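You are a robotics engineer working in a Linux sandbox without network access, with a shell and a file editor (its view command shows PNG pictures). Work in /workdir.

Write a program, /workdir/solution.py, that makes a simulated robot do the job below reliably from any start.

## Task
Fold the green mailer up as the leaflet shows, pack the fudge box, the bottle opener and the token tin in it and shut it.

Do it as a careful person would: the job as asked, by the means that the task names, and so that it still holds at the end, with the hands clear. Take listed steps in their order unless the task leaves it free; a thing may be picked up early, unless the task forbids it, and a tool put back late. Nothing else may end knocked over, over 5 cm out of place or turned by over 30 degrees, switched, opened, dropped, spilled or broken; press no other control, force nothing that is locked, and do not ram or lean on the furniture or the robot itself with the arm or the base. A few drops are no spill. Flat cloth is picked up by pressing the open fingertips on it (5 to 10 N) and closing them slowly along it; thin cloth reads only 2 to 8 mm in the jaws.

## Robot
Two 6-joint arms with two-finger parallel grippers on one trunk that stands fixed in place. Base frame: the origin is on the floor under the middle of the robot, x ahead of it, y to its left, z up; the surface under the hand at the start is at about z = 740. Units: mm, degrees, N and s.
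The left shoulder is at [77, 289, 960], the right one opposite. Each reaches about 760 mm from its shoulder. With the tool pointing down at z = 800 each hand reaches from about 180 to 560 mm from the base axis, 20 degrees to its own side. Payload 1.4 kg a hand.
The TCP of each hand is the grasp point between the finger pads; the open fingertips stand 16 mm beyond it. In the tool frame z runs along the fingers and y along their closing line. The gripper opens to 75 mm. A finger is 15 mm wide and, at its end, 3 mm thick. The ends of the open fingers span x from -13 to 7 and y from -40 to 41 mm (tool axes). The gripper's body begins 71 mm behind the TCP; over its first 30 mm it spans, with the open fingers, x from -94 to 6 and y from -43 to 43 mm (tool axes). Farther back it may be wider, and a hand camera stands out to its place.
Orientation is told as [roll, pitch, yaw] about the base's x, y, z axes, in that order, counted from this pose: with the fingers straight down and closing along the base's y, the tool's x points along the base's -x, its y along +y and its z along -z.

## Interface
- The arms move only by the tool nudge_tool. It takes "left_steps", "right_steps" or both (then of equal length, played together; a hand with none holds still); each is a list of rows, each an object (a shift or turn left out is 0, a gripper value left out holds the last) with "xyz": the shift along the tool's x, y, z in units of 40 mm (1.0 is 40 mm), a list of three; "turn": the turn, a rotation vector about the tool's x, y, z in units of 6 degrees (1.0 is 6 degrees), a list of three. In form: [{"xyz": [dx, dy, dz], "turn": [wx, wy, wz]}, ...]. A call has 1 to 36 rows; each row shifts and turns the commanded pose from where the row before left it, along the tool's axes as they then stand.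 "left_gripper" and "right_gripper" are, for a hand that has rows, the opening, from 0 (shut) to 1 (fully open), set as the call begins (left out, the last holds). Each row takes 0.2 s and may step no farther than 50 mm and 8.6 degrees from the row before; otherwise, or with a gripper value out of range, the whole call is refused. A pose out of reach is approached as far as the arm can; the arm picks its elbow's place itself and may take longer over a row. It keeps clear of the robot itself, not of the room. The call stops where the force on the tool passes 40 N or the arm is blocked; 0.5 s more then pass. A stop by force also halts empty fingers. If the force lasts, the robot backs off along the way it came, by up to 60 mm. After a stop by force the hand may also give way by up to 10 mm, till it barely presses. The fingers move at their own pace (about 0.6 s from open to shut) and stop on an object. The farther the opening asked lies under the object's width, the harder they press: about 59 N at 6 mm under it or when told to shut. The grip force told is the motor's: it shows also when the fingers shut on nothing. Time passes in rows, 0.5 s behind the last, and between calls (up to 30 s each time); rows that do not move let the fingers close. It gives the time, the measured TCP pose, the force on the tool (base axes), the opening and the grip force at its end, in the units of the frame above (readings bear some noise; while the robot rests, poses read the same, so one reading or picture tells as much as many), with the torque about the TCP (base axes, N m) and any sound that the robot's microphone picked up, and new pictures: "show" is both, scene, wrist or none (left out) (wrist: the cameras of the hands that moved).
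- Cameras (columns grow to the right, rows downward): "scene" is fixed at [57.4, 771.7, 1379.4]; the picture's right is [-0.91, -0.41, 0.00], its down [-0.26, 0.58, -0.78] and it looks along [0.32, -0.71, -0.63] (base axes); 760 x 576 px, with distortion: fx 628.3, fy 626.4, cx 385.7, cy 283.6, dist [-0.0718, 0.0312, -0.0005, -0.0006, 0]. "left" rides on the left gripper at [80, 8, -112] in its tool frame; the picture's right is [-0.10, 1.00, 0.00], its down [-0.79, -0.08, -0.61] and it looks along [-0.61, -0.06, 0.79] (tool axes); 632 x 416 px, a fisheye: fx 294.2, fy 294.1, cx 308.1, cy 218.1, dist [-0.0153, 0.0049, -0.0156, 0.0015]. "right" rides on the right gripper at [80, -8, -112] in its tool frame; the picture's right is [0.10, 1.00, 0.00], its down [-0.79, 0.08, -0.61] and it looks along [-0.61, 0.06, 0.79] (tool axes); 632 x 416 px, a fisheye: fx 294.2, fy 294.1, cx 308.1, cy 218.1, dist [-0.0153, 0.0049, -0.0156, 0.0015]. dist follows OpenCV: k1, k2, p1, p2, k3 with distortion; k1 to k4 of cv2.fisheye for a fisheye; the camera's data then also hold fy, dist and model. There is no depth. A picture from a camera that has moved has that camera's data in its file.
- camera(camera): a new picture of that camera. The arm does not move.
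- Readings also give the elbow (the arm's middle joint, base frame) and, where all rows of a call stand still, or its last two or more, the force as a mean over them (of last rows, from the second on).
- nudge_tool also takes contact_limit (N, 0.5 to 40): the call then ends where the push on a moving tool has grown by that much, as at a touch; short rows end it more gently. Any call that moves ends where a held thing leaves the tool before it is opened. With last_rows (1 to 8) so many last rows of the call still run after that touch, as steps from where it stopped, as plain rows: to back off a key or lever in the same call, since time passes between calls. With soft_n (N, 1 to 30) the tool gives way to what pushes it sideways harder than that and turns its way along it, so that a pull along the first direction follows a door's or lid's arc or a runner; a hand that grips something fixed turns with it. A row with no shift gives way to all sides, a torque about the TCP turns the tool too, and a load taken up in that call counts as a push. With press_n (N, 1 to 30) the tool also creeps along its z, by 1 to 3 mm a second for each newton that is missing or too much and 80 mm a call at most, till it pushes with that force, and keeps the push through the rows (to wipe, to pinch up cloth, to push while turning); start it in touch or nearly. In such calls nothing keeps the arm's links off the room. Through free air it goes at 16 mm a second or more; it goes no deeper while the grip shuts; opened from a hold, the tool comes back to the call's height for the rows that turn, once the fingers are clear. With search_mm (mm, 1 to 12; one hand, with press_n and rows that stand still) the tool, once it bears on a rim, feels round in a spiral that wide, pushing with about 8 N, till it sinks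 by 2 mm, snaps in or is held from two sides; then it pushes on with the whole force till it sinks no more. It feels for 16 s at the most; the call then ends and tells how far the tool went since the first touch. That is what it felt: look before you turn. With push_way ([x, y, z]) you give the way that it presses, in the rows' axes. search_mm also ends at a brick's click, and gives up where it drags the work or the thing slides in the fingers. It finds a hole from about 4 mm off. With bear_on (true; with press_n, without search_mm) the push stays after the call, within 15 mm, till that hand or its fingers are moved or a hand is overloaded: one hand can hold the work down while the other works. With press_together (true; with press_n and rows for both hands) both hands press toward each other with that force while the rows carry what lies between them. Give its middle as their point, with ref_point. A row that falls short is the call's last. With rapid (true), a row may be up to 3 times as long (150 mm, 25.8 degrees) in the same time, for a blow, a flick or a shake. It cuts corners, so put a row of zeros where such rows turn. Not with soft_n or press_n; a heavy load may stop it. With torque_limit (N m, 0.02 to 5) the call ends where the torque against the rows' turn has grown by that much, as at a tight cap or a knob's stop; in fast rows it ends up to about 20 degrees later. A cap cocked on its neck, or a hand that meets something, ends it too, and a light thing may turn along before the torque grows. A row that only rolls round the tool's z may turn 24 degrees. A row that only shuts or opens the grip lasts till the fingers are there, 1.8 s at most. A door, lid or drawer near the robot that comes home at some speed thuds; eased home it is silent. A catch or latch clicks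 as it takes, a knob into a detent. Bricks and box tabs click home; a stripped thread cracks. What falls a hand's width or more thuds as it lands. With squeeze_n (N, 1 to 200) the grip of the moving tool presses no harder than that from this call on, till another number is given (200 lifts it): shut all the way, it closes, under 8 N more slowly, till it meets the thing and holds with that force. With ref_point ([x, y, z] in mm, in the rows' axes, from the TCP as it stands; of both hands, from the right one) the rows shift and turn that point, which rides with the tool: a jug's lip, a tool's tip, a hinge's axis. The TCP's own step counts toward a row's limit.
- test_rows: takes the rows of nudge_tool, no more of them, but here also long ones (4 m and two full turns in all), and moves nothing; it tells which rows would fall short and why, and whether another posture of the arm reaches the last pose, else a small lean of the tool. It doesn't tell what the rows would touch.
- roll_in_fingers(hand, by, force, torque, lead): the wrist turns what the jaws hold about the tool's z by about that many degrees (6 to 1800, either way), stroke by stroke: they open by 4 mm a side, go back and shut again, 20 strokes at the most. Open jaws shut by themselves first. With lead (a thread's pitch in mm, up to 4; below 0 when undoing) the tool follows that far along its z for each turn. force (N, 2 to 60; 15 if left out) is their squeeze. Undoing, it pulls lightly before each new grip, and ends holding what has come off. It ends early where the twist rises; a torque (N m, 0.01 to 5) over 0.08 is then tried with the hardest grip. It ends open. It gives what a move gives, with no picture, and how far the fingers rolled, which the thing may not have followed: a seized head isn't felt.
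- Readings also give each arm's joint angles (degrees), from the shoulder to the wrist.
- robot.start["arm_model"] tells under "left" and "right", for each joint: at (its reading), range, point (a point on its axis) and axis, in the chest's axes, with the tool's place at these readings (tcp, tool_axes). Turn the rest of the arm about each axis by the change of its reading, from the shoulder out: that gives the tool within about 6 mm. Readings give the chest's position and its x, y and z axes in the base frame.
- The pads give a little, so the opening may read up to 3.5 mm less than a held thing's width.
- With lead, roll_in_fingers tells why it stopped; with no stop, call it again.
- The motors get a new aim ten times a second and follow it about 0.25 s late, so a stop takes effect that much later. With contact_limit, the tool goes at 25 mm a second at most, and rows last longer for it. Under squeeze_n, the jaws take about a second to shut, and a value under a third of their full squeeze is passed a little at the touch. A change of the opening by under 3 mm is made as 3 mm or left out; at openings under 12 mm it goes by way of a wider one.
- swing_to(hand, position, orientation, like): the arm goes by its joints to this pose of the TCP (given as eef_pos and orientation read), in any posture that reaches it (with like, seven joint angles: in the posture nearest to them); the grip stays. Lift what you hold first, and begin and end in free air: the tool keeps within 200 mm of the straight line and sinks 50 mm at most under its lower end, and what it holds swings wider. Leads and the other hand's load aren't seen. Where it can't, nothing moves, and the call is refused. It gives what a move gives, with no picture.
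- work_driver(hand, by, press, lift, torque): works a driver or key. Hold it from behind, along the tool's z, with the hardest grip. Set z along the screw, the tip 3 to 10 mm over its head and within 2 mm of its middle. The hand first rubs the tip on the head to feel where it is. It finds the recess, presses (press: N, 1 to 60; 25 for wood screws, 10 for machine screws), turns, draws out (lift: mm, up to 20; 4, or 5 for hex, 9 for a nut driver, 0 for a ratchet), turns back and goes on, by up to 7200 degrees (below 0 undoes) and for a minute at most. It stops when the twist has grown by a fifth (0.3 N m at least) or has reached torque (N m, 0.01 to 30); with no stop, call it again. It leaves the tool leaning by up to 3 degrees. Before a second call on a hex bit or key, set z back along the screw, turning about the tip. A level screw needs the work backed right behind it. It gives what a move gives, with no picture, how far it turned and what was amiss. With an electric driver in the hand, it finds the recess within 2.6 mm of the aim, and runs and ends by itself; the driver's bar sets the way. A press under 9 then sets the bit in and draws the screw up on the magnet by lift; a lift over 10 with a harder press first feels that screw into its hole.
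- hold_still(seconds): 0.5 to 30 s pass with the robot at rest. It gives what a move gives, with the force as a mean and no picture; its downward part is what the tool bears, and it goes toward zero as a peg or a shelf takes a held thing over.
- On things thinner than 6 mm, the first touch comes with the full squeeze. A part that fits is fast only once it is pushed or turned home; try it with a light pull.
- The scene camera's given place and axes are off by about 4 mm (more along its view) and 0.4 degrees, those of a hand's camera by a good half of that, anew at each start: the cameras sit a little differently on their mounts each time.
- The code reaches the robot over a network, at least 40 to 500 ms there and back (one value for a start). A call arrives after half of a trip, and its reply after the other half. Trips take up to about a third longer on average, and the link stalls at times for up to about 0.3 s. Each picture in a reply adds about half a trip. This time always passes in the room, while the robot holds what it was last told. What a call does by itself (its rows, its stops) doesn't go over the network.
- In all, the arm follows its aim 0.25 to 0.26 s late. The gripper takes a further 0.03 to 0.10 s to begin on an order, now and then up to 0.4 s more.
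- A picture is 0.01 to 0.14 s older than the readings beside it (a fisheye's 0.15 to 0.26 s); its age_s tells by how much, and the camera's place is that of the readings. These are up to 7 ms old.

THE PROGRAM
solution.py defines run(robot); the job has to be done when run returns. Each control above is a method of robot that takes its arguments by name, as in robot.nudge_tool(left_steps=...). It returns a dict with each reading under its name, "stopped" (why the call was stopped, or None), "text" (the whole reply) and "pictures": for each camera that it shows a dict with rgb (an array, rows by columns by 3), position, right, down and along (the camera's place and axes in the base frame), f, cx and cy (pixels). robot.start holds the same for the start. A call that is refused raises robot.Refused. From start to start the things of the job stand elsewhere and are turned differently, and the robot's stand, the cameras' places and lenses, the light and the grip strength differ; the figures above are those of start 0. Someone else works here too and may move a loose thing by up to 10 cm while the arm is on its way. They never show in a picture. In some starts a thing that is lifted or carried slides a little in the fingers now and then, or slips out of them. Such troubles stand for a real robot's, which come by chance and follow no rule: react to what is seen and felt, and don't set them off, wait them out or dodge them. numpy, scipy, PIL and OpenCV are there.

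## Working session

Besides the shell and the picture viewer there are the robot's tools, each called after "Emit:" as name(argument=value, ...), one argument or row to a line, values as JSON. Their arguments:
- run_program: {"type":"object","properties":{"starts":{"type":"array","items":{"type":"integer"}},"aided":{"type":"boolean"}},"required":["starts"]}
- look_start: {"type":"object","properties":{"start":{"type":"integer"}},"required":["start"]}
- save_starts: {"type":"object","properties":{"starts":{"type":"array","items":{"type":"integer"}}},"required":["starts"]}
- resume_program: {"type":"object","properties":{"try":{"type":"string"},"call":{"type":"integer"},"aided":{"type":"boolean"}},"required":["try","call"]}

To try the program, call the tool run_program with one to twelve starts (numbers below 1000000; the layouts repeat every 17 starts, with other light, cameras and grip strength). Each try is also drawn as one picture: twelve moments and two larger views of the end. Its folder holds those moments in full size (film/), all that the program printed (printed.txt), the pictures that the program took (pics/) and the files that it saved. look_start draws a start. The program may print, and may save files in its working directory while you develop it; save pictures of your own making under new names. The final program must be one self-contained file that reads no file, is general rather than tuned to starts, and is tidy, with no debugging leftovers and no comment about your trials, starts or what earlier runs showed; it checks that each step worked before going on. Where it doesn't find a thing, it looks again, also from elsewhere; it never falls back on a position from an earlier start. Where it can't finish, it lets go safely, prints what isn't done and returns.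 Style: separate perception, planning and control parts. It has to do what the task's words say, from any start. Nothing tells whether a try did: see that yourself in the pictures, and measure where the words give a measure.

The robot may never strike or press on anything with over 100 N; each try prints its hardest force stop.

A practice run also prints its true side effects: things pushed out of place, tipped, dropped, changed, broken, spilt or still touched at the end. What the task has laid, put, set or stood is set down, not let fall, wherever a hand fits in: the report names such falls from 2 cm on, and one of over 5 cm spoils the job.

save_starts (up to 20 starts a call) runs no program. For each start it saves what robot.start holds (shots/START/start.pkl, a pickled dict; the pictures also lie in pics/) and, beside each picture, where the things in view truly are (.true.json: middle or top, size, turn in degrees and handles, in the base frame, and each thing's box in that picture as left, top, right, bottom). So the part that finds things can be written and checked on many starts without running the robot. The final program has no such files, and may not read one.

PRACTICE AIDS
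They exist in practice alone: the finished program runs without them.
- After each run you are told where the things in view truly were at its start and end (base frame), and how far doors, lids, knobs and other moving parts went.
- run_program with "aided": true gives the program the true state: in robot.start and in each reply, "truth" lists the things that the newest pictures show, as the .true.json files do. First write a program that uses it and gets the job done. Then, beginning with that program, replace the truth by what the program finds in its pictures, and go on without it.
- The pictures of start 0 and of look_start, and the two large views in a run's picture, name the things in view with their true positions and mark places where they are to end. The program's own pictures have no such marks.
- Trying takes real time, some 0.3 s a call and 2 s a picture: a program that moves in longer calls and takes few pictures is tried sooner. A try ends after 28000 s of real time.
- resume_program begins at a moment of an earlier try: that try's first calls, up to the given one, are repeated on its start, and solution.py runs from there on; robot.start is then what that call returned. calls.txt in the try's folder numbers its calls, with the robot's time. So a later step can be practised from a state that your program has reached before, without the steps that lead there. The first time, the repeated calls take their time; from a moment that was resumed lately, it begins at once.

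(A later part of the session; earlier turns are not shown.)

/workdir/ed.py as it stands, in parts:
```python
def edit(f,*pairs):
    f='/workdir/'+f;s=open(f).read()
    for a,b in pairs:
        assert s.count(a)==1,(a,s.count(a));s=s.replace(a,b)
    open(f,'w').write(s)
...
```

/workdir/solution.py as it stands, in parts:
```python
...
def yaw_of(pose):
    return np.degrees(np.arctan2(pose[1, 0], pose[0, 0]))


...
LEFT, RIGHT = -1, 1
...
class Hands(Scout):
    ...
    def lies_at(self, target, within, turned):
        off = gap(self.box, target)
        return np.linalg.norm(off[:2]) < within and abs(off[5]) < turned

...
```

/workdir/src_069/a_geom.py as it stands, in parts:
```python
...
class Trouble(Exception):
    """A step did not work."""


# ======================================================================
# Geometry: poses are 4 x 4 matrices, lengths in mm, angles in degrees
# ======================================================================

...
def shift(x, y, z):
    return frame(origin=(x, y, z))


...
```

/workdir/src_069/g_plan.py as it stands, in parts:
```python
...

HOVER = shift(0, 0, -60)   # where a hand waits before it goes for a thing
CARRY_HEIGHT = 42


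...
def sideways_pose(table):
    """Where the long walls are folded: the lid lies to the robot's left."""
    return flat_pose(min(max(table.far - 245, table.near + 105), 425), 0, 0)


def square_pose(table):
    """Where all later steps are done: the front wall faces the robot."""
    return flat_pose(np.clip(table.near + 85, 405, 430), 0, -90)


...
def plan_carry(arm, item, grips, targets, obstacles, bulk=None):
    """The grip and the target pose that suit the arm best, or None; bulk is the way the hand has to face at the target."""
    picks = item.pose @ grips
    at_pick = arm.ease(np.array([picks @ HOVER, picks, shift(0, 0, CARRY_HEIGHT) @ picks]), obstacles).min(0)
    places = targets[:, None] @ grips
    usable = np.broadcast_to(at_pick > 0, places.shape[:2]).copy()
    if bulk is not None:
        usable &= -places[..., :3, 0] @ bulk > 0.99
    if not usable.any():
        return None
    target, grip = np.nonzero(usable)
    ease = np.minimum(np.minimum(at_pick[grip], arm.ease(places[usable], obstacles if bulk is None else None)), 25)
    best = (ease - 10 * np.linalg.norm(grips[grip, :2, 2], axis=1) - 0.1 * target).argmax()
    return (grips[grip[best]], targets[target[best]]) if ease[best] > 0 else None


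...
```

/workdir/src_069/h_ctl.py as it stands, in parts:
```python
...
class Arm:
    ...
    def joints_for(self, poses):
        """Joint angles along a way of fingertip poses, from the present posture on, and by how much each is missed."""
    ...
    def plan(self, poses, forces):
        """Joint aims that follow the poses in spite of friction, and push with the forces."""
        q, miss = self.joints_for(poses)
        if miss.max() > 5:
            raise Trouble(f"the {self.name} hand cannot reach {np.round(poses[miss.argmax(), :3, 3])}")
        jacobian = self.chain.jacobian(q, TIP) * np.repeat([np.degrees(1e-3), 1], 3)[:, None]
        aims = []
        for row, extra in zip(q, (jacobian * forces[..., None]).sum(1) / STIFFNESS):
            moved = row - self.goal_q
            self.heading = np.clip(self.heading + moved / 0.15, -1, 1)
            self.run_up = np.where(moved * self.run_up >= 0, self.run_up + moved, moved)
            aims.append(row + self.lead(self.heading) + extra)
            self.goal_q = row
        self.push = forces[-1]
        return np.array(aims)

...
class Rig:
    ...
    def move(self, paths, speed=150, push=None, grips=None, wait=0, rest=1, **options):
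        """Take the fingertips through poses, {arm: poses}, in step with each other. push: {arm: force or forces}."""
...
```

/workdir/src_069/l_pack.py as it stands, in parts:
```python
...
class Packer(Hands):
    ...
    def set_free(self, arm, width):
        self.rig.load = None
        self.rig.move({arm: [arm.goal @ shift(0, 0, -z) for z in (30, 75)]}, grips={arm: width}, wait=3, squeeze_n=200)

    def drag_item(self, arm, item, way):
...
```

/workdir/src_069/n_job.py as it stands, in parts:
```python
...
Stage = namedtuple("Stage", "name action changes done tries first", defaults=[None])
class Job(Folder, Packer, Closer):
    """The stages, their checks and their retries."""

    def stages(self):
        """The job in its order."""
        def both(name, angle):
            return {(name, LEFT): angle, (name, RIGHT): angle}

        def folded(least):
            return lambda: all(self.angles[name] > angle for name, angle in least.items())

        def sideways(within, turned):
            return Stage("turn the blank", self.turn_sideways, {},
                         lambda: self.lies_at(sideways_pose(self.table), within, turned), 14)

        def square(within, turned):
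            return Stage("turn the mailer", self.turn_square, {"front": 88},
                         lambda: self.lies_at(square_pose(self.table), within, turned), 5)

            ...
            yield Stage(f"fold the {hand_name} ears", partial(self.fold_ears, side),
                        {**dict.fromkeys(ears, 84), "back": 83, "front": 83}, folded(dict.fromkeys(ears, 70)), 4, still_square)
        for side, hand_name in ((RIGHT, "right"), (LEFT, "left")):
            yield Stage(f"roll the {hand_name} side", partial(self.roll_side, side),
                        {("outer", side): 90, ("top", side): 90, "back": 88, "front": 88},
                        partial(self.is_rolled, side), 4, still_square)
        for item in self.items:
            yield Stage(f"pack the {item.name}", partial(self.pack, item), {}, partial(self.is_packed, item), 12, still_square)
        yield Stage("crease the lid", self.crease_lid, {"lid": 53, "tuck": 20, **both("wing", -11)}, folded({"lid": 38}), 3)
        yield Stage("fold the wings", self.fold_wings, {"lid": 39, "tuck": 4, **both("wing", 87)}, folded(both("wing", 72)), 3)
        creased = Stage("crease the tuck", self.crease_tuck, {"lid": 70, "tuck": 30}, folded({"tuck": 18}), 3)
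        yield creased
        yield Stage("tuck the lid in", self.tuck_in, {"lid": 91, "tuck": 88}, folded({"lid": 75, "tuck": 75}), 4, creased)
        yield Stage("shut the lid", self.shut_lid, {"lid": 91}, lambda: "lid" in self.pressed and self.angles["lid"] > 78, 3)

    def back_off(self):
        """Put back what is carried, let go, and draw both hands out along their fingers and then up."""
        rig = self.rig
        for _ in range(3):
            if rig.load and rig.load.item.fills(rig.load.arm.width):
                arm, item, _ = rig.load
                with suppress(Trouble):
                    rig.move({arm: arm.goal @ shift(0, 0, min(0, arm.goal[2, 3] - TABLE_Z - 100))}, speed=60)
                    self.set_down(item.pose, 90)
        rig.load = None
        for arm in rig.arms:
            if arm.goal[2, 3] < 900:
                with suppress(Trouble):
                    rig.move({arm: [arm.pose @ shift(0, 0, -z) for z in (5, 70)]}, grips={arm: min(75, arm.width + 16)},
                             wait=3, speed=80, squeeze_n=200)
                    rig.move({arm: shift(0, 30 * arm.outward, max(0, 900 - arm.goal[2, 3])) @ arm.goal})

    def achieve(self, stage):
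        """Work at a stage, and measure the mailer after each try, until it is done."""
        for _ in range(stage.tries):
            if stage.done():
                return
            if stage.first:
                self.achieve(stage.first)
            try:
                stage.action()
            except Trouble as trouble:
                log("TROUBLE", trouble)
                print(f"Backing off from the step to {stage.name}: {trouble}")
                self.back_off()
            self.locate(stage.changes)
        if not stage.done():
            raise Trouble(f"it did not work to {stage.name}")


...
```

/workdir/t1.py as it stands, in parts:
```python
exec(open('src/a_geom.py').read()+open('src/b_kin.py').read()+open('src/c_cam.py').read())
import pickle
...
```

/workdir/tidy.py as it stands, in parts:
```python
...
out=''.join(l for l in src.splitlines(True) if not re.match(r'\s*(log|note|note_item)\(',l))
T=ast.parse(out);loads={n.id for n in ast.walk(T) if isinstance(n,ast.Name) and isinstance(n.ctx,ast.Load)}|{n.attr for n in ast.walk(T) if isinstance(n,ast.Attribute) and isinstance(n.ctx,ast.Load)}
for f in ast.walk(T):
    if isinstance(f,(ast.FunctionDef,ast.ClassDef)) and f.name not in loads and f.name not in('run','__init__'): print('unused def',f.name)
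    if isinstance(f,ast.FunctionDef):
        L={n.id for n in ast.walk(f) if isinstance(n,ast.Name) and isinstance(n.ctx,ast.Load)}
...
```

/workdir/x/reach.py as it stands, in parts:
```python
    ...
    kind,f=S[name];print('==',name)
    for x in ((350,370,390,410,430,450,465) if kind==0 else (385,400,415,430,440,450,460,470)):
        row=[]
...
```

```bash
cd /workdir && python3 - <<'E'
from ed import edit
edit('src/a_geom.py',('''    """A step did not work."""
''','''    """A step did not work."""


class OutOfReach(Trouble):
    """A hand cannot follow the way that was planned for it."""
'''))
edit('src/h_ctl.py',('raise Trouble(f"the {self.name} hand cannot reach','raise OutOfReach(f"the {self.name} hand cannot reach'))
edit('src/g_plan.py',('np.clip(table.near + 85, 405, 430)','np.clip(table.near + 72, 405, 430)'),
('''    ease = np.minimum(np.minimum(at_pick[grip], arm.ease(places[usable], obstacles if bulk is None else None)), 25)
''','''    if bulk is None:
        at_place = np.minimum(arm.ease(places[usable], obstacles), arm.ease(places[usable] @ RETREAT) + 10)
    else:
        at_place = arm.ease(places[usable])
    ease = np.minimum(np.minimum(at_pick[grip], at_place), 25)
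'''),
('''HOVER = shift(0, 0, -60)   # where a hand waits before it goes for a thing
''','''HOVER = shift(0, 0, -60)     # where a hand waits before it goes for a thing
RETREAT = shift(0, 0, -75)   # where it goes after it has let go
'''))
edit('src/l_pack.py',('''        self.rig.move({arm: [arm.goal @ shift(0, 0, -z) for z in (30, 75)]}, grips={arm: width}, wait=3, squeeze_n=200)
''','''        self.rig.move({arm: [arm.goal @ shift(0, 0, -30), arm.goal @ RETREAT]}, grips={arm: width}, wait=3, squeeze_n=200)
'''))
edit('src/n_job.py',('''    """The stages, their checks and their retries."""
''','''    """The stages, their checks and their retries."""

    def __init__(self, rig):
        super().__init__(rig)
        self.reached = True   # False after a try that a hand could not follow; the mailer is then put in place again
'''),
('lambda: self.lies_at(sideways_pose(self.table), within, turned), 14)','lambda: self.reached and self.lies_at(sideways_pose(self.table), within, turned), 14)'),
('lambda: self.lies_at(square_pose(self.table), within, turned), 5)','lambda: self.reached and self.lies_at(square_pose(self.table), within, turned), 5)'),
('''        yield Stage("crease the lid", self.crease_lid, {"lid": 53, "tuck": 20, **both("wing", -11)}, folded({"lid": 38}), 3)
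''','''        square_if_open = still_square._replace(done=lambda: self.angles["lid"] > 12 or still_square.done())
        yield Stage("crease the lid", self.crease_lid, {"lid": 53, "tuck": 20, **both("wing", -11)},
                    folded({"lid": 38}), 3, square_if_open)
'''),
('''                with suppress(Trouble):
                    rig.move({arm: [arm.pose @ shift(0, 0, -z) for z in (5, 70)]}, grips={arm: min(75, arm.width + 16)},
                             wait=3, speed=80, squeeze_n=200)
''','''                out = np.array([arm.pose @ shift(0, 0, -z) for z in (5, 25, 45, 70)])
                within_reach = out[:max(1, (arm.joints_for(out)[1] < 3).sum())]
                with suppress(Trouble):
                    rig.move({arm: within_reach}, grips={arm: min(75, arm.width + 16)}, wait=3, speed=80, squeeze_n=200)
'''),
('''            try:
                stage.action()
            except Trouble as trouble:
''','''            self.reached = True
            try:
                stage.action()
            except Trouble as trouble:
                self.reached = not isinstance(trouble, OutOfReach)
'''))
E
./tidy.py x/cand.py && python3 x/reach4.py x/cand.py && diff solution.py x/cand.py
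```

```text
2029 lines; over 130 columns: 0 max 128
{'.': 11, 'o': 187, 'x': 2}
[   2.  203. -229.   59.  404.  167.   29.] move_aside:return self.drag_item(arm, item, plan_drag(arm, item, spot,  the token tin is out of reach
[   1.  351. -253.  165.  419.  190.  124.] put_in:rig.move({arm: self.box @ above @ grip}, rest=2) the right hand cannot reach [397.  23. 830.]
21a22,25
> class OutOfReach(Trouble):
>     """A hand cannot follow the way that was planned for it."""
> 
> 
703c707,708
< HOVER = shift(0, 0, -60)   # where a hand waits before it goes for a thing
---
> HOVER = shift(0, 0, -60)     # where a hand waits before it goes for a thing
> RETREAT = shift(0, 0, -75)   # where it goes after it has let go
741c746
<     return flat_pose(np.clip(table.near + 85, 405, 430), 0, -90)
---
>     return flat_pose(np.clip(table.near + 72, 405, 430), 0, -90)
840c845,849
<     ease = np.minimum(np.minimum(at_pick[grip], arm.ease(places[usable], obstacles if bulk is None else None)), 25)
---
>     if bulk is None:
>         at_place = np.minimum(arm.ease(places[usable], obstacles), arm.ease(places[usable] @ RETREAT) + 10)
>     else:
>         at_place = arm.ease(places[usable])
>     ease = np.minimum(np.minimum(at_pick[grip], at_place), 25)
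955c964
<             raise Trouble(f"the {self.name} hand cannot reach {np.round(poses[miss.argmax(), :3, 3])}")
---
>             raise OutOfReach(f"the {self.name} hand cannot reach {np.round(poses[miss.argmax(), :3, 3])}")
1688c1697
<         self.rig.move({arm: [arm.goal @ shift(0, 0, -z) for z in (30, 75)]}, grips={arm: width}, wait=3, squeeze_n=200)
---
>         self.rig.move({arm: [arm.goal @ shift(0, 0, -30), arm.goal @ RETREAT]}, grips={arm: width}, wait=3, squeeze_n=200)
1923a1933,1936
>     def __init__(self, rig):
>         super().__init__(rig)
>         self.reached = True   # False after a try that a hand could not follow; the mailer is then put in place again
> 
1934c1947
<                          lambda: self.lies_at(sideways_pose(self.table), within, turned), 14)
---
>                          lambda: self.reached and self.lies_at(sideways_pose(self.table), within, turned), 14)
1938c1951
<                          lambda: self.lies_at(square_pose(self.table), within, turned), 5)
---
>                          lambda: self.reached and self.lies_at(square_pose(self.table), within, turned), 5)
1959c1972,1974
<         yield Stage("crease the lid", self.crease_lid, {"lid": 53, "tuck": 20, **both("wing", -11)}, folded({"lid": 38}), 3)
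---
>         square_if_open = still_square._replace(done=lambda: self.angles["lid"] > 12 or still_square.done())
>         yield Stage("crease the lid", self.crease_lid, {"lid": 53, "tuck": 20, **both("wing", -11)},
>                     folded({"lid": 38}), 3, square_if_open)
1977a1993,1994
>                 out = np.array([arm.pose @ shift(0, 0, -z) for z in (5, 25, 45, 70)])
>                 within_reach = out[:max(1, (arm.joints_for(out)[1] < 3).sum())]
1979,1980c1996
<                     rig.move({arm: [arm.pose @ shift(0, 0, -z) for z in (5, 70)]}, grips={arm: min(75, arm.width + 16)},
<                              wait=3, speed=80, squeeze_n=200)
---
>                     rig.move({arm: within_reach}, grips={arm: min(75, arm.width + 16)}, wait=3, speed=80, squeeze_n=200)
1989a2006
>             self.reached = True
1992a2010
>                 self.reached = not isinstance(trouble, OutOfReach)
```

```bash
cd /workdir && python3 - <<'E'
from ed import edit
edit('src/g_plan.py',('np.clip(table.near + 72, 405, 430)','np.clip(table.near + 85, 405, 430)'))
E
./tidy.py && cp solution.py x/cand.py && python3 dry.py 0 | head -5 | cut -c1-200 && cat >> solution.py <<'E'


SEEN = set()


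def _inject(name, when):
    plain = getattr(Job, name)

    def action(self, *args):
        if name not in SEEN and when(*args):
            SEEN.add(name)
            raise OutOfReach("injected")
        print(name, round(self.rig.reply["t"]), np.round(self.box[:2, 3]), round(yaw_of(self.box)))
        return plain(self, *args)
    setattr(Job, name, action)


_inject("loosen_tuck", lambda: True)
_inject("fold_ears", lambda side: side == RIGHT)
_inject("roll_side", lambda side: side == LEFT)
_inject("pack", lambda item: item.name == "bottle opener")
_inject("crease_lid", lambda: True)
_inject("turn_square", lambda: False)
_inject("fold_wings", lambda: False)
E
```

```text
2029 lines; over 130 columns: 0 max 128
The mailer is folded, packed and shut.
dry ok 441 calls 985 s
put_in:move({arm: box @ above @ grip}, grips={arm: arm. => left lid:finger=7
crease_lid:move({arm: pose(*stage)}, push={arm: -max(0, sta => right tuck:finger=5 | right tuck:finger=0
go:move({arm: [hold(arm, *stage) for stage in stage => left lid:finger=1 tuck:finger=0 ('wing', -1):finger=8 | right lid:finger=1 tuck:finger=0 ('wing', 1):finger=8 | left lid:finger=1 
```

Emit:
run_program(
  starts=[237,238,241,243],
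)

```text
start 237: the program ran to its end; ended at 1276 s after 652 calls; force stops 0; side effects: none; picture: runs/070_start237/film.png
truly, at the start (base frame, mm): green mailer middle [448.0, 8.0, 741.0], turned -94.0 degrees; fudge box middle [599.0, 433.0, 748.0], turned 173.0 degrees; green mailer inside top [452.0, 7.0, 743.0], turned -94.0 degrees; bottle opener middle [699.0, -274.0, 748.0], turned -14.0 degrees; token tin middle [587.0, -212.0, 748.0], turned 62.0 degrees; green mailer left front ear middle [367.0, 134.0, 741.0], turned to -0.0 degrees (shut 90.0, open 0.0); green mailer front wall middle [358.0, 13.0, 741.0], turned to -0.0 degrees (shut 90.0, open 0.0); green mailer left outer wall middle [456.0, 137.0, 741.0], turned to -0.0 degrees (shut 90.0, open 0.0); green mailer left wall top middle [459.0, 172.0, 741.0], turned to 0.0 degrees (shut 90.0, open 0.0); green mailer right front ear middle [351.0, -108.0, 741.0], turned to -0.0 degrees (shut 90.0, open 0.0); green mailer left inner wall middle [461.0, 206.0, 741.0], turned to 0.0 degrees (shut 90.0, open 0.0); green mailer right outer wall middle [440.0, -122.0, 741.0], turned to -0.0 degrees (shut 90.0, open 0.0); green mailer left back ear middle [545.0, 123.0, 741.0], turned to 0.0 degrees (shut 90.0, open 0.0); green mailer back wall middle [538.0, 2.0, 741.0], turned to -0.0 degrees (shut 90.0, open 0.0); green mailer right wall top middle [437.0, -157.0, 741.0], turned to 0.0 degrees (shut 90.0, open 0.0); green mailer right inner wall middle [435.0, -191.0, 741.0], turned to 0.0 degrees (shut 90.0, open 0.0)
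truly, at the end (base frame, mm): green mailer left wall top middle [444.0, 96.0, 804.0], turned to 93.5 degrees (shut 90.0, open 0.0); green mailer right wall top middle [433.0, -94.0, 804.0], turned to 94.4 degrees (shut 90.0, open 0.0); green mailer left outer wall middle [445.0, 99.0, 773.0], turned to 89.6 degrees (shut 90.0, open 0.0); green mailer left lid wing middle [445.0, 88.0, 779.0], turned to 89.0 degrees (shut 90.0, open 0.0); green mailer left inner wall middle [444.0, 92.0, 773.0], turned to 85.8 degrees (shut 90.0, open 0.0); green mailer right outer wall middle [433.0, -98.0, 773.0], turned to 89.6 degrees (shut 90.0, open 0.0); green mailer right lid wing middle [434.0, -87.0, 779.0], turned to 89.0 degrees (shut 90.0, open 0.0); green mailer right inner wall middle [433.0, -91.0, 773.0], turned to 84.9 degrees (shut 90.0, open 0.0); green mailer lid middle [439.0, 1.0, 802.0], turned to 91.5 degrees (shut 90.0, open 0.0); green mailer front wall middle [380.0, 4.0, 773.0], turned to 89.5 degrees (shut 90.0, open 0.0); green mailer tuck flap middle [383.0, 4.0, 772.0], turned to 88.1 degrees (shut 90.0, open 0.0); green mailer back wall middle [497.0, -3.0, 773.0], turned to 90.8 degrees (shut 90.0, open 0.0)
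truly, parts that move: green mailer left front ear turns from 90 (shut) to 0 (open) degrees: -0 at the start, -77.3 to 153.2 on the way, 89.5 at the end; green mailer front wall turns from 90 (shut) to 0 (open) degrees: -0 at the start, -0.1 to 162.6 on the way, 89.5 at the end; green mailer left outer wall turns from 90 (shut) to 0 (open) degrees: -0 at the start, -1.4 to 90.4 on the way, 89.6 at the end; green mailer left wall top turns from 90 (shut) to 0 (open) degrees: 0 at the start, -0.1 to 99.7 on the way, 93.5 at the end; green mailer right front ear turns from 90 (shut) to 0 (open) degrees: -0 at the start, -77.3 to 151.5 on the way, 89.5 at the end; green mailer left inner wall turns from 90 (shut) to 0 (open) degrees: 0 at the start, 0 to 110.3 on the way, 85.8 at the end; green mailer right outer wall turns from 90 (shut) to 0 (open) degrees: -0 at the start, -0 to 90.5 on the way, 89.6 at the end; green mailer left back ear turns from 90 (shut) to 0 (open) degrees: 0 at the start, -74.5 to 141.9 on the way, 89.5 at the end
Backing off from the step to clear the space: stopped in row 5 (right hand): the held thing left the tool; the commanded pose is now the measured one
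Backing off from the step to loosen the tuck: injected
loosen_tuck 310 [429.  -4.] 2
turn_square 422 [416. -44.] -4
turn_square 440 [420.  -7.] -75
fold_ears 461 [420.   2.] -90
Backing off from the step to fold the right ears: injected
turn_square 530 [423.   2.] -90
fold_ears 550 [422.   1.] -90
roll_side 615 [425.   1.] -90
Backing off from the step to roll the left side: injected
turn_square 721 [428.   4.] -89
roll_side 741 [423.   2.] -90
pack 817 [424.  -2.] -90
pack 846 [423.  -3.] -90
Backing off from the step to pack the bottle opener: injected
turn_square 896 [424.  -2.] -90
pack 916 [423.  -1.] -90
pack 942 [423.  -1.] -90
pack 967 [424.  -1.] -90
pack 1008 [421.  -0.] -89
Backing off from the step to crease the lid: injected
turn_square 1057 [422.  -1.] -89
crease_lid 1077 [419.  -0.] -90
fold_wings 1112 [461.   4.] -84
The mailer is folded, packed and shut.

start 238: the program ran to its end; ended at 1146 s after 686 calls; force stops 0; side effects: none; picture: runs/070_start238/film.png
truly, at the start (base frame, mm): green mailer middle [362.0, 49.0, 741.0], turned 65.0 degrees; fudge box middle [244.0, 335.0, 748.0], turned -111.0 degrees; green mailer inside top [359.0, 50.0, 743.0], turned 65.0 degrees; bottle opener middle [499.0, -297.0, 748.0], turned -38.0 degrees; token tin middle [206.0, -227.0, 748.0], turned -25.0 degrees; green mailer left front ear middle [391.0, -99.0, 741.0], turned to -0.0 degrees (shut 90.0, open 0.0); green mailer left inner wall middle [277.0, -131.0, 741.0], turned to 0.0 degrees (shut 90.0, open 0.0); green mailer left wall top middle [292.0, -100.0, 741.0], turned to 0.0 degrees (shut 90.0, open 0.0); green mailer left outer wall middle [307.0, -69.0, 741.0], turned to -0.0 degrees (shut 90.0, open 0.0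); green mailer right back ear middle [334.0, 196.0, 741.0], turned to 0.0 degrees (shut 90.0, open 0.0); green mailer back wall middle [281.0, 88.0, 741.0], turned to -0.0 degrees (shut 90.0, open 0.0); green mailer right lid wing middle [247.0, 226.0, 741.0], turned to 0.0 degrees (shut 90.0, open 0.0); green mailer left back ear middle [230.0, -22.0, 741.0], turned to 0.0 degrees (shut 90.0, open 0.0); green mailer lid middle [200.0, 126.0, 741.0], turned to -0.0 degrees (shut 90.0, open 0.0); green mailer front wall middle [444.0, 10.0, 741.0], turned to 0.0 degrees (shut 90.0, open 0.0); green mailer right outer wall middle [418.0, 166.0, 741.0], turned to -0.0 degrees (shut 90.0, open 0.0)
truly, at the end (base frame, mm): green mailer left wall top middle [449.0, 100.0, 804.0], turned to 94.3 degrees (shut 90.0, open 0.0); green mailer right wall top middle [437.0, -90.0, 804.0], turned to 94.7 degrees (shut 90.0, open 0.0); green mailer left outer wall middle [450.0, 103.0, 773.0], turned to 89.6 degrees (shut 90.0, open 0.0); green mailer left lid wing middle [450.0, 92.0, 779.0], turned to 89.0 degrees (shut 90.0, open 0.0); green mailer left inner wall middle [449.0, 96.0, 773.0], turned to 85.1 degrees (shut 90.0, open 0.0); green mailer right outer wall middle [437.0, -93.0, 773.0], turned to 89.6 degrees (shut 90.0, open 0.0); green mailer right lid wing middle [439.0, -82.0, 779.0], turned to 89.0 degrees (shut 90.0, open 0.0); green mailer right inner wall middle [438.0, -86.0, 773.0], turned to 84.7 degrees (shut 90.0, open 0.0); green mailer lid middle [444.0, 5.0, 802.0], turned to 91.3 degrees (shut 90.0, open 0.0); green mailer front wall middle [384.0, 9.0, 773.0], turned to 89.4 degrees (shut 90.0, open 0.0); green mailer tuck flap middle [387.0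, 9.0, 772.0], turned to 88.2 degrees (shut 90.0, open 0.0); green mailer back wall middle [502.0, 1.0, 773.0], turned to 91.0 degrees (shut 90.0, open 0.0); leaflet middle [751.0, 153.0, 873.0], turned -90.0 degrees
truly, parts that move: green mailer left front ear turns from 90 (shut) to 0 (open) degrees: -0 at the start, -53.3 to 147.4 on the way, 89.5 at the end; green mailer left inner wall turns from 90 (shut) to 0 (open) degrees: 0 at the start, 0 to 109.6 on the way, 85.1 at the end; green mailer left wall top turns from 90 (shut) to 0 (open) degrees: 0 at the start, 0 to 99.7 on the way, 94.3 at the end; green mailer left outer wall turns from 90 (shut) to 0 (open) degrees: -0 at the start, -0.1 to 90.4 on the way, 89.6 at the end; green mailer right back ear turns from 90 (shut) to 0 (open) degrees: 0 at the start, -73.9 to 145.4 on the way, 89.5 at the end; green mailer back wall turns from 90 (shut) to 0 (open) degrees: -0 at the start, -1.8 to 159.9 on the way, 91 at the end; green mailer right lid wing turns from 90 (shut) to 0 (open) degrees: 0 at the start, -23.9 to 96.8 on the way, 89 at the end; green mailer left back ear turns from 90 (shut) to 0 (open) degrees: 0 at the start, -73.9 to 144.9 on the way, 89.5 at the end
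Backing off from the step to loosen the tuck: injected
loosen_tuck 314 [391.   0.] -5
turn_square 436 [382. -51.] -11
turn_square 452 [404. -11.] -77
fold_ears 471 [406.   1.] -90
Backing off from the step to fold the right ears: injected
turn_square 530 [408.   2.] -90
fold_ears 549 [405.  -0.] -90
roll_side 606 [408.  -0.] -90
Backing off from the step to roll the left side: injected
turn_square 702 [413.   2.] -90
roll_side 719 [408.   0.] -90
pack 785 [410.  -3.] -91
Backing off from the step to pack the bottle opener: injected
turn_square 835 [410.  -2.] -90
pack 852 [409.  -2.] -90
pack 891 [410.  -3.] -90
pack 915 [410.  -2.] -90
Backing off from the step to crease the lid: injected
turn_square 954 [410.  -3.] -90
crease_lid 971 [409.  -3.] -91
fold_wings 1001 [440.   0.] -87
The mailer is folded, packed and shut.

start 241: the program ran to its end; ended at 1249 s after 690 calls; force stops 0; side effects: none; picture: runs/070_start241/film.png
truly, at the start (base frame, mm): green mailer middle [362.0, -13.0, 741.0], turned -122.0 degrees; fudge box middle [423.0, 450.0, 748.0], turned 77.0 degrees; green mailer inside top [366.0, -15.0, 743.0], turned -122.0 degrees; bottle opener middle [504.0, -336.0, 748.0], turned -177.0 degrees; token tin middle [307.0, -312.0, 748.0], turned -152.0 degrees; green mailer right back ear middle [373.0, -163.0, 741.0], turned to 0.0 degrees (shut 90.0, open 0.0); green mailer front wall middle [286.0, 36.0, 741.0], turned to 0.0 degrees (shut 90.0, open 0.0); green mailer left front ear middle [351.0, 138.0, 741.0], turned to -0.0 degrees (shut 90.0, open 0.0); green mailer right wall top middle [274.0, -152.0, 741.0], turned to 0.0 degrees (shut 90.0, open 0.0); green mailer right outer wall middle [293.0, -123.0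, 741.0], turned to -0.0 degrees (shut 90.0, open 0.0); green mailer right inner wall middle [256.0, -181.0, 741.0], turned to 0.0 degrees (shut 90.0, open 0.0); green mailer left outer wall middle [431.0, 98.0, 741.0], turned to -0.0 degrees (shut 90.0, open 0.0); green mailer right lid wing middle [456.0, -202.0, 741.0], turned to 0.0 degrees (shut 90.0, open 0.0); green mailer left wall top middle [450.0, 127.0, 741.0], turned to 0.0 degrees (shut 90.0, open 0.0); green mailer back wall middle [439.0, -61.0, 741.0], turned to -0.0 degrees (shut 90.0, open 0.0); green mailer left inner wall middle [468.0, 156.0, 741.0], turned to 0.0 degrees (shut 90.0, open 0.0)
truly, at the end (base frame, mm): green mailer left wall top middle [424.0, 109.0, 804.0], turned to 94.4 degrees (shut 90.0, open 0.0); green mailer right wall top middle [415.0, -81.0, 804.0], turned to 94.2 degrees (shut 90.0, open 0.0); green mailer left outer wall middle [424.0, 112.0, 773.0], turned to 89.6 degrees (shut 90.0, open 0.0); green mailer left lid wing middle [424.0, 101.0, 779.0], turned to 89.0 degrees (shut 90.0, open 0.0); green mailer left inner wall middle [424.0, 105.0, 773.0], turned to 85.0 degrees (shut 90.0, open 0.0); green mailer right outer wall middle [415.0, -84.0, 773.0], turned to 89.6 degrees (shut 90.0, open 0.0); green mailer right lid wing middle [416.0, -73.0, 779.0], turned to 89.0 degrees (shut 90.0, open 0.0); green mailer right inner wall middle [415.0, -77.0, 773.0], turned to 85.1 degrees (shut 90.0, open 0.0); green mailer lid middle [420.0, 14.0, 802.0], turned to 91.5 degrees (shut 90.0, open 0.0); green mailer front wall middle [360.0, 17.0, 773.0], turned to 89.3 degrees (shut 90.0, open 0.0); green mailer tuck flap middle [363.0, 17.0, 772.0], turned to 88.1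 degrees (shut 90.0, open 0.0); green mailer back wall middle [478.0, 11.0, 773.0], turned to 90.8 degrees (shut 90.0, open 0.0)
truly, parts that move: green mailer right back ear turns from 90 (shut) to 0 (open) degrees: 0 at the start, -77 to 146.8 on the way, 89.5 at the end; green mailer front wall turns from 90 (shut) to 0 (open) degrees: 0 at the start, 0 to 162.4 on the way, 89.3 at the end; green mailer left front ear turns from 90 (shut) to 0 (open) degrees: -0 at the start, -75.8 to 145.8 on the way, 89.5 at the end; green mailer right wall top turns from 90 (shut) to 0 (open) degrees: 0 at the start, 0 to 99.2 on the way, 94.2 at the end; green mailer right outer wall turns from 90 (shut) to 0 (open) degrees: -0 at the start, -0.1 to 90.4 on the way, 89.6 at the end; green mailer right inner wall turns from 90 (shut) to 0 (open) degrees: 0 at the start, 0 to 109.8 on the way, 85.1 at the end; green mailer left outer wall turns from 90 (shut) to 0 (open) degrees: -0 at the start, -0.1 to 90.4 on the way, 89.6 at the end; green mailer right lid wing turns from 90 (shut) to 0 (open) degrees: 0 at the start, -23.2 to 95.5 on the way, 89 at the end
Backing off from the step to turn the blank: stopped in row 7 (left hand): the arm was blocked (hand on something outside); the commanded pose is now the measured one
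Backing off from the step to loosen the tuck: injected
loosen_tuck 350 [425.  -8.] 0
loosen_tuck 381 [426.  -5.] 1
turn_square 514 [415. -34.] -4
turn_square 532 [407.  -6.] -76
fold_ears 551 [400.   1.] -90
Backing off from the step to fold the right ears: injected
turn_square 615 [402.   2.] -90
fold_ears 633 [404.   1.] -90
roll_side 694 [405.   2.] -90
Backing off from the step to roll the left side: injected
turn_square 797 [409.   4.] -90
roll_side 816 [406.   2.] -90
pack 886 [407.  -1.] -90
Backing off from the step to pack the bottle opener: injected
turn_square 932 [409.  -1.] -90
pack 951 [405.  -0.] -90
pack 997 [405.  -0.] -90
Backing off from the step to crease the lid: injected
turn_square 1041 [405.  -1.] -90
crease_lid 1059 [403.  -1.] -90
fold_wings 1091 [446.   4.] -85
The mailer is folded, packed and shut.

start 243: the program ran to its end; ended at 1387 s after 695 calls; force stops 1, the hardest at 40 N; side effects: none; picture: runs/070_start243/film.png
truly, at the start (base frame, mm): green mailer middle [438.0, 137.0, 741.0], turned -97.0 degrees; fudge box middle [392.0, 455.0, 748.0], turned -19.0 degrees; green mailer inside top [442.0, 137.0, 743.0], turned -97.0 degrees; bottle opener middle [437.0, -274.0, 748.0], turned -105.0 degrees; token tin middle [622.0, -96.0, 748.0], turned 67.0 degrees; green mailer left front ear middle [365.0, 269.0, 741.0], turned to -0.0 degrees (shut 90.0, open 0.0); green mailer right inner wall middle [412.0, -60.0, 741.0], turned to 0.0 degrees (shut 90.0, open 0.0); green mailer left outer wall middle [455.0, 266.0, 741.0], turned to -0.0 degrees (shut 90.0, open 0.0); green mailer left wall top middle [459.0, 301.0, 741.0], turned to 0.0 degrees (shut 90.0, open 0.0); green mailer right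 wall top middle [416.0, -26.0, 741.0], turned to 0.0 degrees (shut 90.0, open 0.0); green mailer right front ear middle [334.0, 29.0, 741.0], turned to -0.0 degrees (shut 90.0, open 0.0); green mailer front wall middle [348.0, 149.0, 741.0], turned to 0.0 degrees (shut 90.0, open 0.0); green mailer left inner wall middle [464.0, 335.0, 741.0], turned to 0.0 degrees (shut 90.0, open 0.0); green mailer right outer wall middle [421.0, 8.0, 741.0], turned to -0.0 degrees (shut 90.0, open 0.0); green mailer left back ear middle [542.0, 246.0, 741.0], turned to 0.0 degrees (shut 90.0, open 0.0); green mailer right back ear middle [510.0, 6.0, 741.0], turned to 0.0 degrees (shut 90.0, open 0.0)
truly, at the end (base frame, mm): green mailer left wall top middle [441.0, 103.0, 804.0], turned to 93.7 degrees (shut 90.0, open 0.0); green mailer right wall top middle [438.0, -87.0, 804.0], turned to 93.6 degrees (shut 90.0, open 0.0); green mailer left outer wall middle [441.0, 106.0, 773.0], turned to 89.6 degrees (shut 90.0, open 0.0); green mailer left lid wing middle [442.0, 95.0, 779.0], turned to 89.0 degrees (shut 90.0, open 0.0); green mailer left inner wall middle [441.0, 99.0, 773.0], turned to 85.7 degrees (shut 90.0, open 0.0); green mailer right outer wall middle [438.0, -91.0, 773.0], turned to 89.6 degrees (shut 90.0, open 0.0); green mailer right lid wing middle [439.0, -80.0, 779.0], turned to 89.0 degrees (shut 90.0, open 0.0); green mailer right inner wall middle [438.0, -84.0, 773.0], turned to 85.8 degrees (shut 90.0, open 0.0); green mailer lid middle [440.0, 8.0, 802.0], turned to 91.4 degrees (shut 90.0, open 0.0); green mailer front wall middle [380.0, 9.0, 773.0], turned to 89.4 degrees (shut 90.0, open 0.0); green mailer tuck flap middle [383.0, 9.0, 772.0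], turned to 88.2 degrees (shut 90.0, open 0.0); green mailer back wall middle [498.0, 7.0, 773.0], turned to 90.9 degrees (shut 90.0, open 0.0)
truly, parts that move: green mailer left front ear turns from 90 (shut) to 0 (open) degrees: -0 at the start, -76.3 to 148.5 on the way, 89.5 at the end; green mailer right inner wall turns from 90 (shut) to 0 (open) degrees: 0 at the start, 0 to 110.6 on the way, 85.8 at the end; green mailer left outer wall turns from 90 (shut) to 0 (open) degrees: -0 at the start, -0 to 90.4 on the way, 89.6 at the end; green mailer left wall top turns from 90 (shut) to 0 (open) degrees: 0 at the start, -0.4 to 99.7 on the way, 93.7 at the end; green mailer right wall top turns from 90 (shut) to 0 (open) degrees: 0 at the start, 0 to 99 on the way, 93.6 at the end; green mailer right front ear turns from 90 (shut) to 0 (open) degrees: -0 at the start, -76.3 to 149.9 on the way, 89.5 at the end; green mailer front wall turns from 90 (shut) to 0 (open) degrees: 0 at the start, 0 to 162.4 on the way, 89.4 at the end; green mailer left inner wall turns from 90 (shut) to 0 (open) degrees: 0 at the start, 0 to 111.4 on the way, 85.7 at the end
Backing off from the step to loosen the front wall: stopped in row 5 (right hand): the force on the tool passed its limit at 40 N (the readings are from after the stop); the commanded pose is now the measured one
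Backing off from the step to loosen the tuck: injected
loosen_tuck 460 [425. -12.] 1
turn_square 572 [415. -63.] -2
turn_square 591 [414. -11.] -75
fold_ears 612 [407.   3.] -90
Backing off from the step to fold the right ears: injected
turn_square 683 [409.   3.] -90
fold_ears 703 [409.   3.] -90
roll_side 770 [412.   3.] -89
Backing off from the step to roll the left side: injected
turn_square 884 [417.   5.] -89
roll_side 904 [407.  -2.] -90
pack 982 [409.  -0.] -89
Backing off from the step to pack the bottle opener: injected
turn_square 1035 [408.  -2.] -89
pack 1055 [405.  -1.] -90
pack 1111 [401.  -0.] -88
Backing off from the step to crease the lid: injected
turn_square 1162 [402.  -1.] -88
crease_lid 1182 [402.  -1.] -89
fold_wings 1216 [413.  -1.] -87
The mailer is folded, packed and shut.
```

```bash
cd /workdir && cp x/cand.py solution.py && sed 's/(385,400,415,430,440,450,460,470)/(430,450,460,470,480,490,500,510)/' x/reach.py > x/reach5.py && python3 x/reach5.py wings | cut -c1-150; python3 x/reach.py lid earsR earsL rollR rollL| cut -c1-150
```

```text
== wings
430    0/ 13 l3        |    0/ 13 l3        |    0/ 13 l3        |    0/ 13 l3        |    0/ 13 l3       
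450    0/ 13 l3        |    0/ 13 l3        |    0/ 13 l3        |    0/ 13 l3        |    0/ 13 l3       
460    0/ 13 l3        |    0/ 13 l3        |    0/ 13 l3        |    0/ 13 l3        |    0/ 13 l3       
470    0/ 13 l3        |    0/ 13 l3        |    0/ 13 l3        |    0/ 13 l3        |    0/ 13 l3       
480    0/ 13 l3        |    0/ 13 l3        |    0/ 13 l3        |    0/ 13 l3        |    0/ 13 l3       
490    0/ 13 l3        |    0/ 13 l3        |    0/ 13 l3        |    0/ 13 l3        |    0/ 13 l3       
500    0/ 13 l3        |    0/ 13 l3        |    0/ 13 l3        |    0/ 13 l3        |    0/ 13 l3       
510    0/ 13 l3        |    0/ 13 l3        |    0/ 13 l3        |    0/ 13 l3        |    0/ 13 l3       
== lid
385    0/  9 r4        |    0/ 10 r4        |    0/  8 r4        |    0/  5 r4        |    0/  4 r6       
400    0/  9 r4        |    0/ 10 r4        |    0/  7 r4        |    0/  3 r4        |    0/  6 r6       
415    0/  8 r4        |    0/ 10 r4        |    0/  6 r4        |    2/  2 r4 travel |    0/  7 r6       
430    0/  8 r4        |    0/  9 r4        |    0/  5 r4        |   17/  2 r4 travel |    0/  9 r6       
440    0/  7 r4        |    0/  9 r4        |    0/  4 r4        |   24/  2 r4 travel |    0/  9 r6       
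450    0/  6 r4        |    0/  8 r4        |    0/  2 r4        |   20/  2 r4 travel |    0/ 10 r4       
460    0/  4 r4        |    0/  7 r4        |    0/  2 r4        |   29/  2 r3 travel |    0/ 10 r4       
470    0/  2 r4        |    0/  6 r4        |   13/  2 r4 travel |   39/  2 r3 travel |    0/ 10 r4       
== earsR
385    0/ 12 r3        |    0/ 12 r3        |    0/ 12 r3        |    0/ 13 r4        |    0/  4 r3       
400    0/ 13 r4        |    0/ 13 r4        |    0/ 13 r4        |    1/  2 r3        |    0/  7 r3       
415    0/ 13 r4        |    0/ 13 r4        |    0/ 13 r4        |   13/  2 r3 sweep |    0/ 11 r3       
430    0/ 13 r4        |    0/ 13 r4        |    0/ 13 r4        |   15/  2 r3 sweep |    0/ 13 r4       
440   82/  2 r3 sweep |    0/ 12 r3        |    1/  2 r3        |   27/  2 r3 sweep |    0/ 13 r4       
450    5/ 12 r3 sweep |    2/  8 r3 sweep |   10/  2 r3 sweep |   32/  2 r3 sweep |    0/ 13 r4       
460   15/  9 r4 sweep |   13/  2 r3 sweep |   17/  2 r3 sweep |   34/  2 r3 sweep |    0/ 13 r4       
470   20/ 12 r3 sweep |   16/  2 r3 sweep |   17/  2 r3 sweep |  107/  2 r3 steer |    0/ 13 r4       
== earsL
385    0/ 12 l3        |    0/ 12 l3        |    0/ 12 l3        |    0/  4 l3        |    0/ 13 l4       
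400    0/ 13 l4        |    0/ 13 l4        |    0/ 13 l4        |    0/  7 l3        |    1/  2 l3       
415    0/ 13 l4        |    0/ 13 l4        |    0/ 13 l4        |    0/ 11 l3        |   13/  2 l3 sweep
430    0/ 13 l4        |    0/ 13 l4        |    0/ 13 l4        |    0/ 13 l4        |   15/  2 l3 sweep
440   81/  2 l3 sweep |    1/  2 l3        |    0/  3 l3        |    0/ 13 l4        |   26/  2 l3 sweep
450    5/ 12 l3 sweep |   10/  2 l3 sweep |    2/  8 l3 sweep |    0/ 13 l4        |   36/  2 l3 steer
460   15/  9 l4 sweep |   13/  2 l3 sweep |   13/  2 l3 sweep |    0/ 13 l4        |   34/  2 l3 sweep
470   20/ 12 l3 sweep |   13/  2 l3 sweep |   16/  2 l3 sweep |    0/ 13 l4        |   32/  2 l3 sweep
== rollR
385    0/ 19 r4        |    0/ 19 r4        |    0/ 21 r4        |    0/ 19 r4        |    0/ 19 r4       
400    0/ 19 r4        |    0/ 19 r4        |    0/ 21 r4        |    0/ 19 r4        |    0/ 19 r4       
415    0/ 19 r4        |    0/ 19 r4        |    0/ 21 r4        |    0/ 19 r4        |    0/ 19 r4       
430    0/ 19 r4        |    0/ 17 r4        |    0/ 21 r4        |    0/ 19 r4        |    0/ 19 r4       
440    0/ 19 r4        |    0/ 17 r4        |    0/ 19 r4        |    0/ 18 r4        |    0/ 19 r4       
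450    0/ 18 r4        |    0/ 17 r4        |    0/ 19 r4        |    0/ 18 r4        |    0/ 19 r4       
460    0/ 18 r4        |    0/ 17 r4        |    0/ 18 r4        |    0/ 18 r4        |    0/ 19 r4       
470    0/ 18 r4        |    0/ 17 r4        |    0/ 18 r4        |    0/ 16 r4        |    0/ 18 r4       
== rollL
385    0/ 19 l4        |    0/ 21 l4        |    0/ 19 l4        |    0/ 19 l4        |    0/ 19 l4       
400    0/ 19 l4        |    0/ 21 l4        |    0/ 19 l4        |    0/ 19 l4        |    0/ 19 l4       
415    0/ 19 l4        |    0/ 21 l4        |    0/ 19 l4        |    0/ 19 l4        |    0/ 19 l4       
430    0/ 19 l4        |    0/ 21 l4        |    0/ 17 l4        |    0/ 19 l4        |    0/ 19 l4       
440    0/ 19 l4        |    0/ 19 l4        |    0/ 17 l4        |    0/ 19 l4        |    0/ 18 l4       
450    0/ 18 l4        |    0/ 19 l4        |    0/ 17 l4        |    0/ 19 l4        |    0/ 18 l4       
460    0/ 18 l4        |    0/ 18 l4        |    0/ 17 l4        |    0/ 19 l4        |    0/ 18 l4       
470    0/ 18 l4        |    0/ 18 l4        |    0/ 17 l4        |    0/ 18 l4        |    0/ 16 l4       
```

```bash
cd /workdir && ./tidy.py && cmp solution.py x/cand.py && grep -c inject solution.py; cp solution.py solution_071.py; cp -r src src_071
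```

```text
2029 lines; over 130 columns: 0 max 128
0
```

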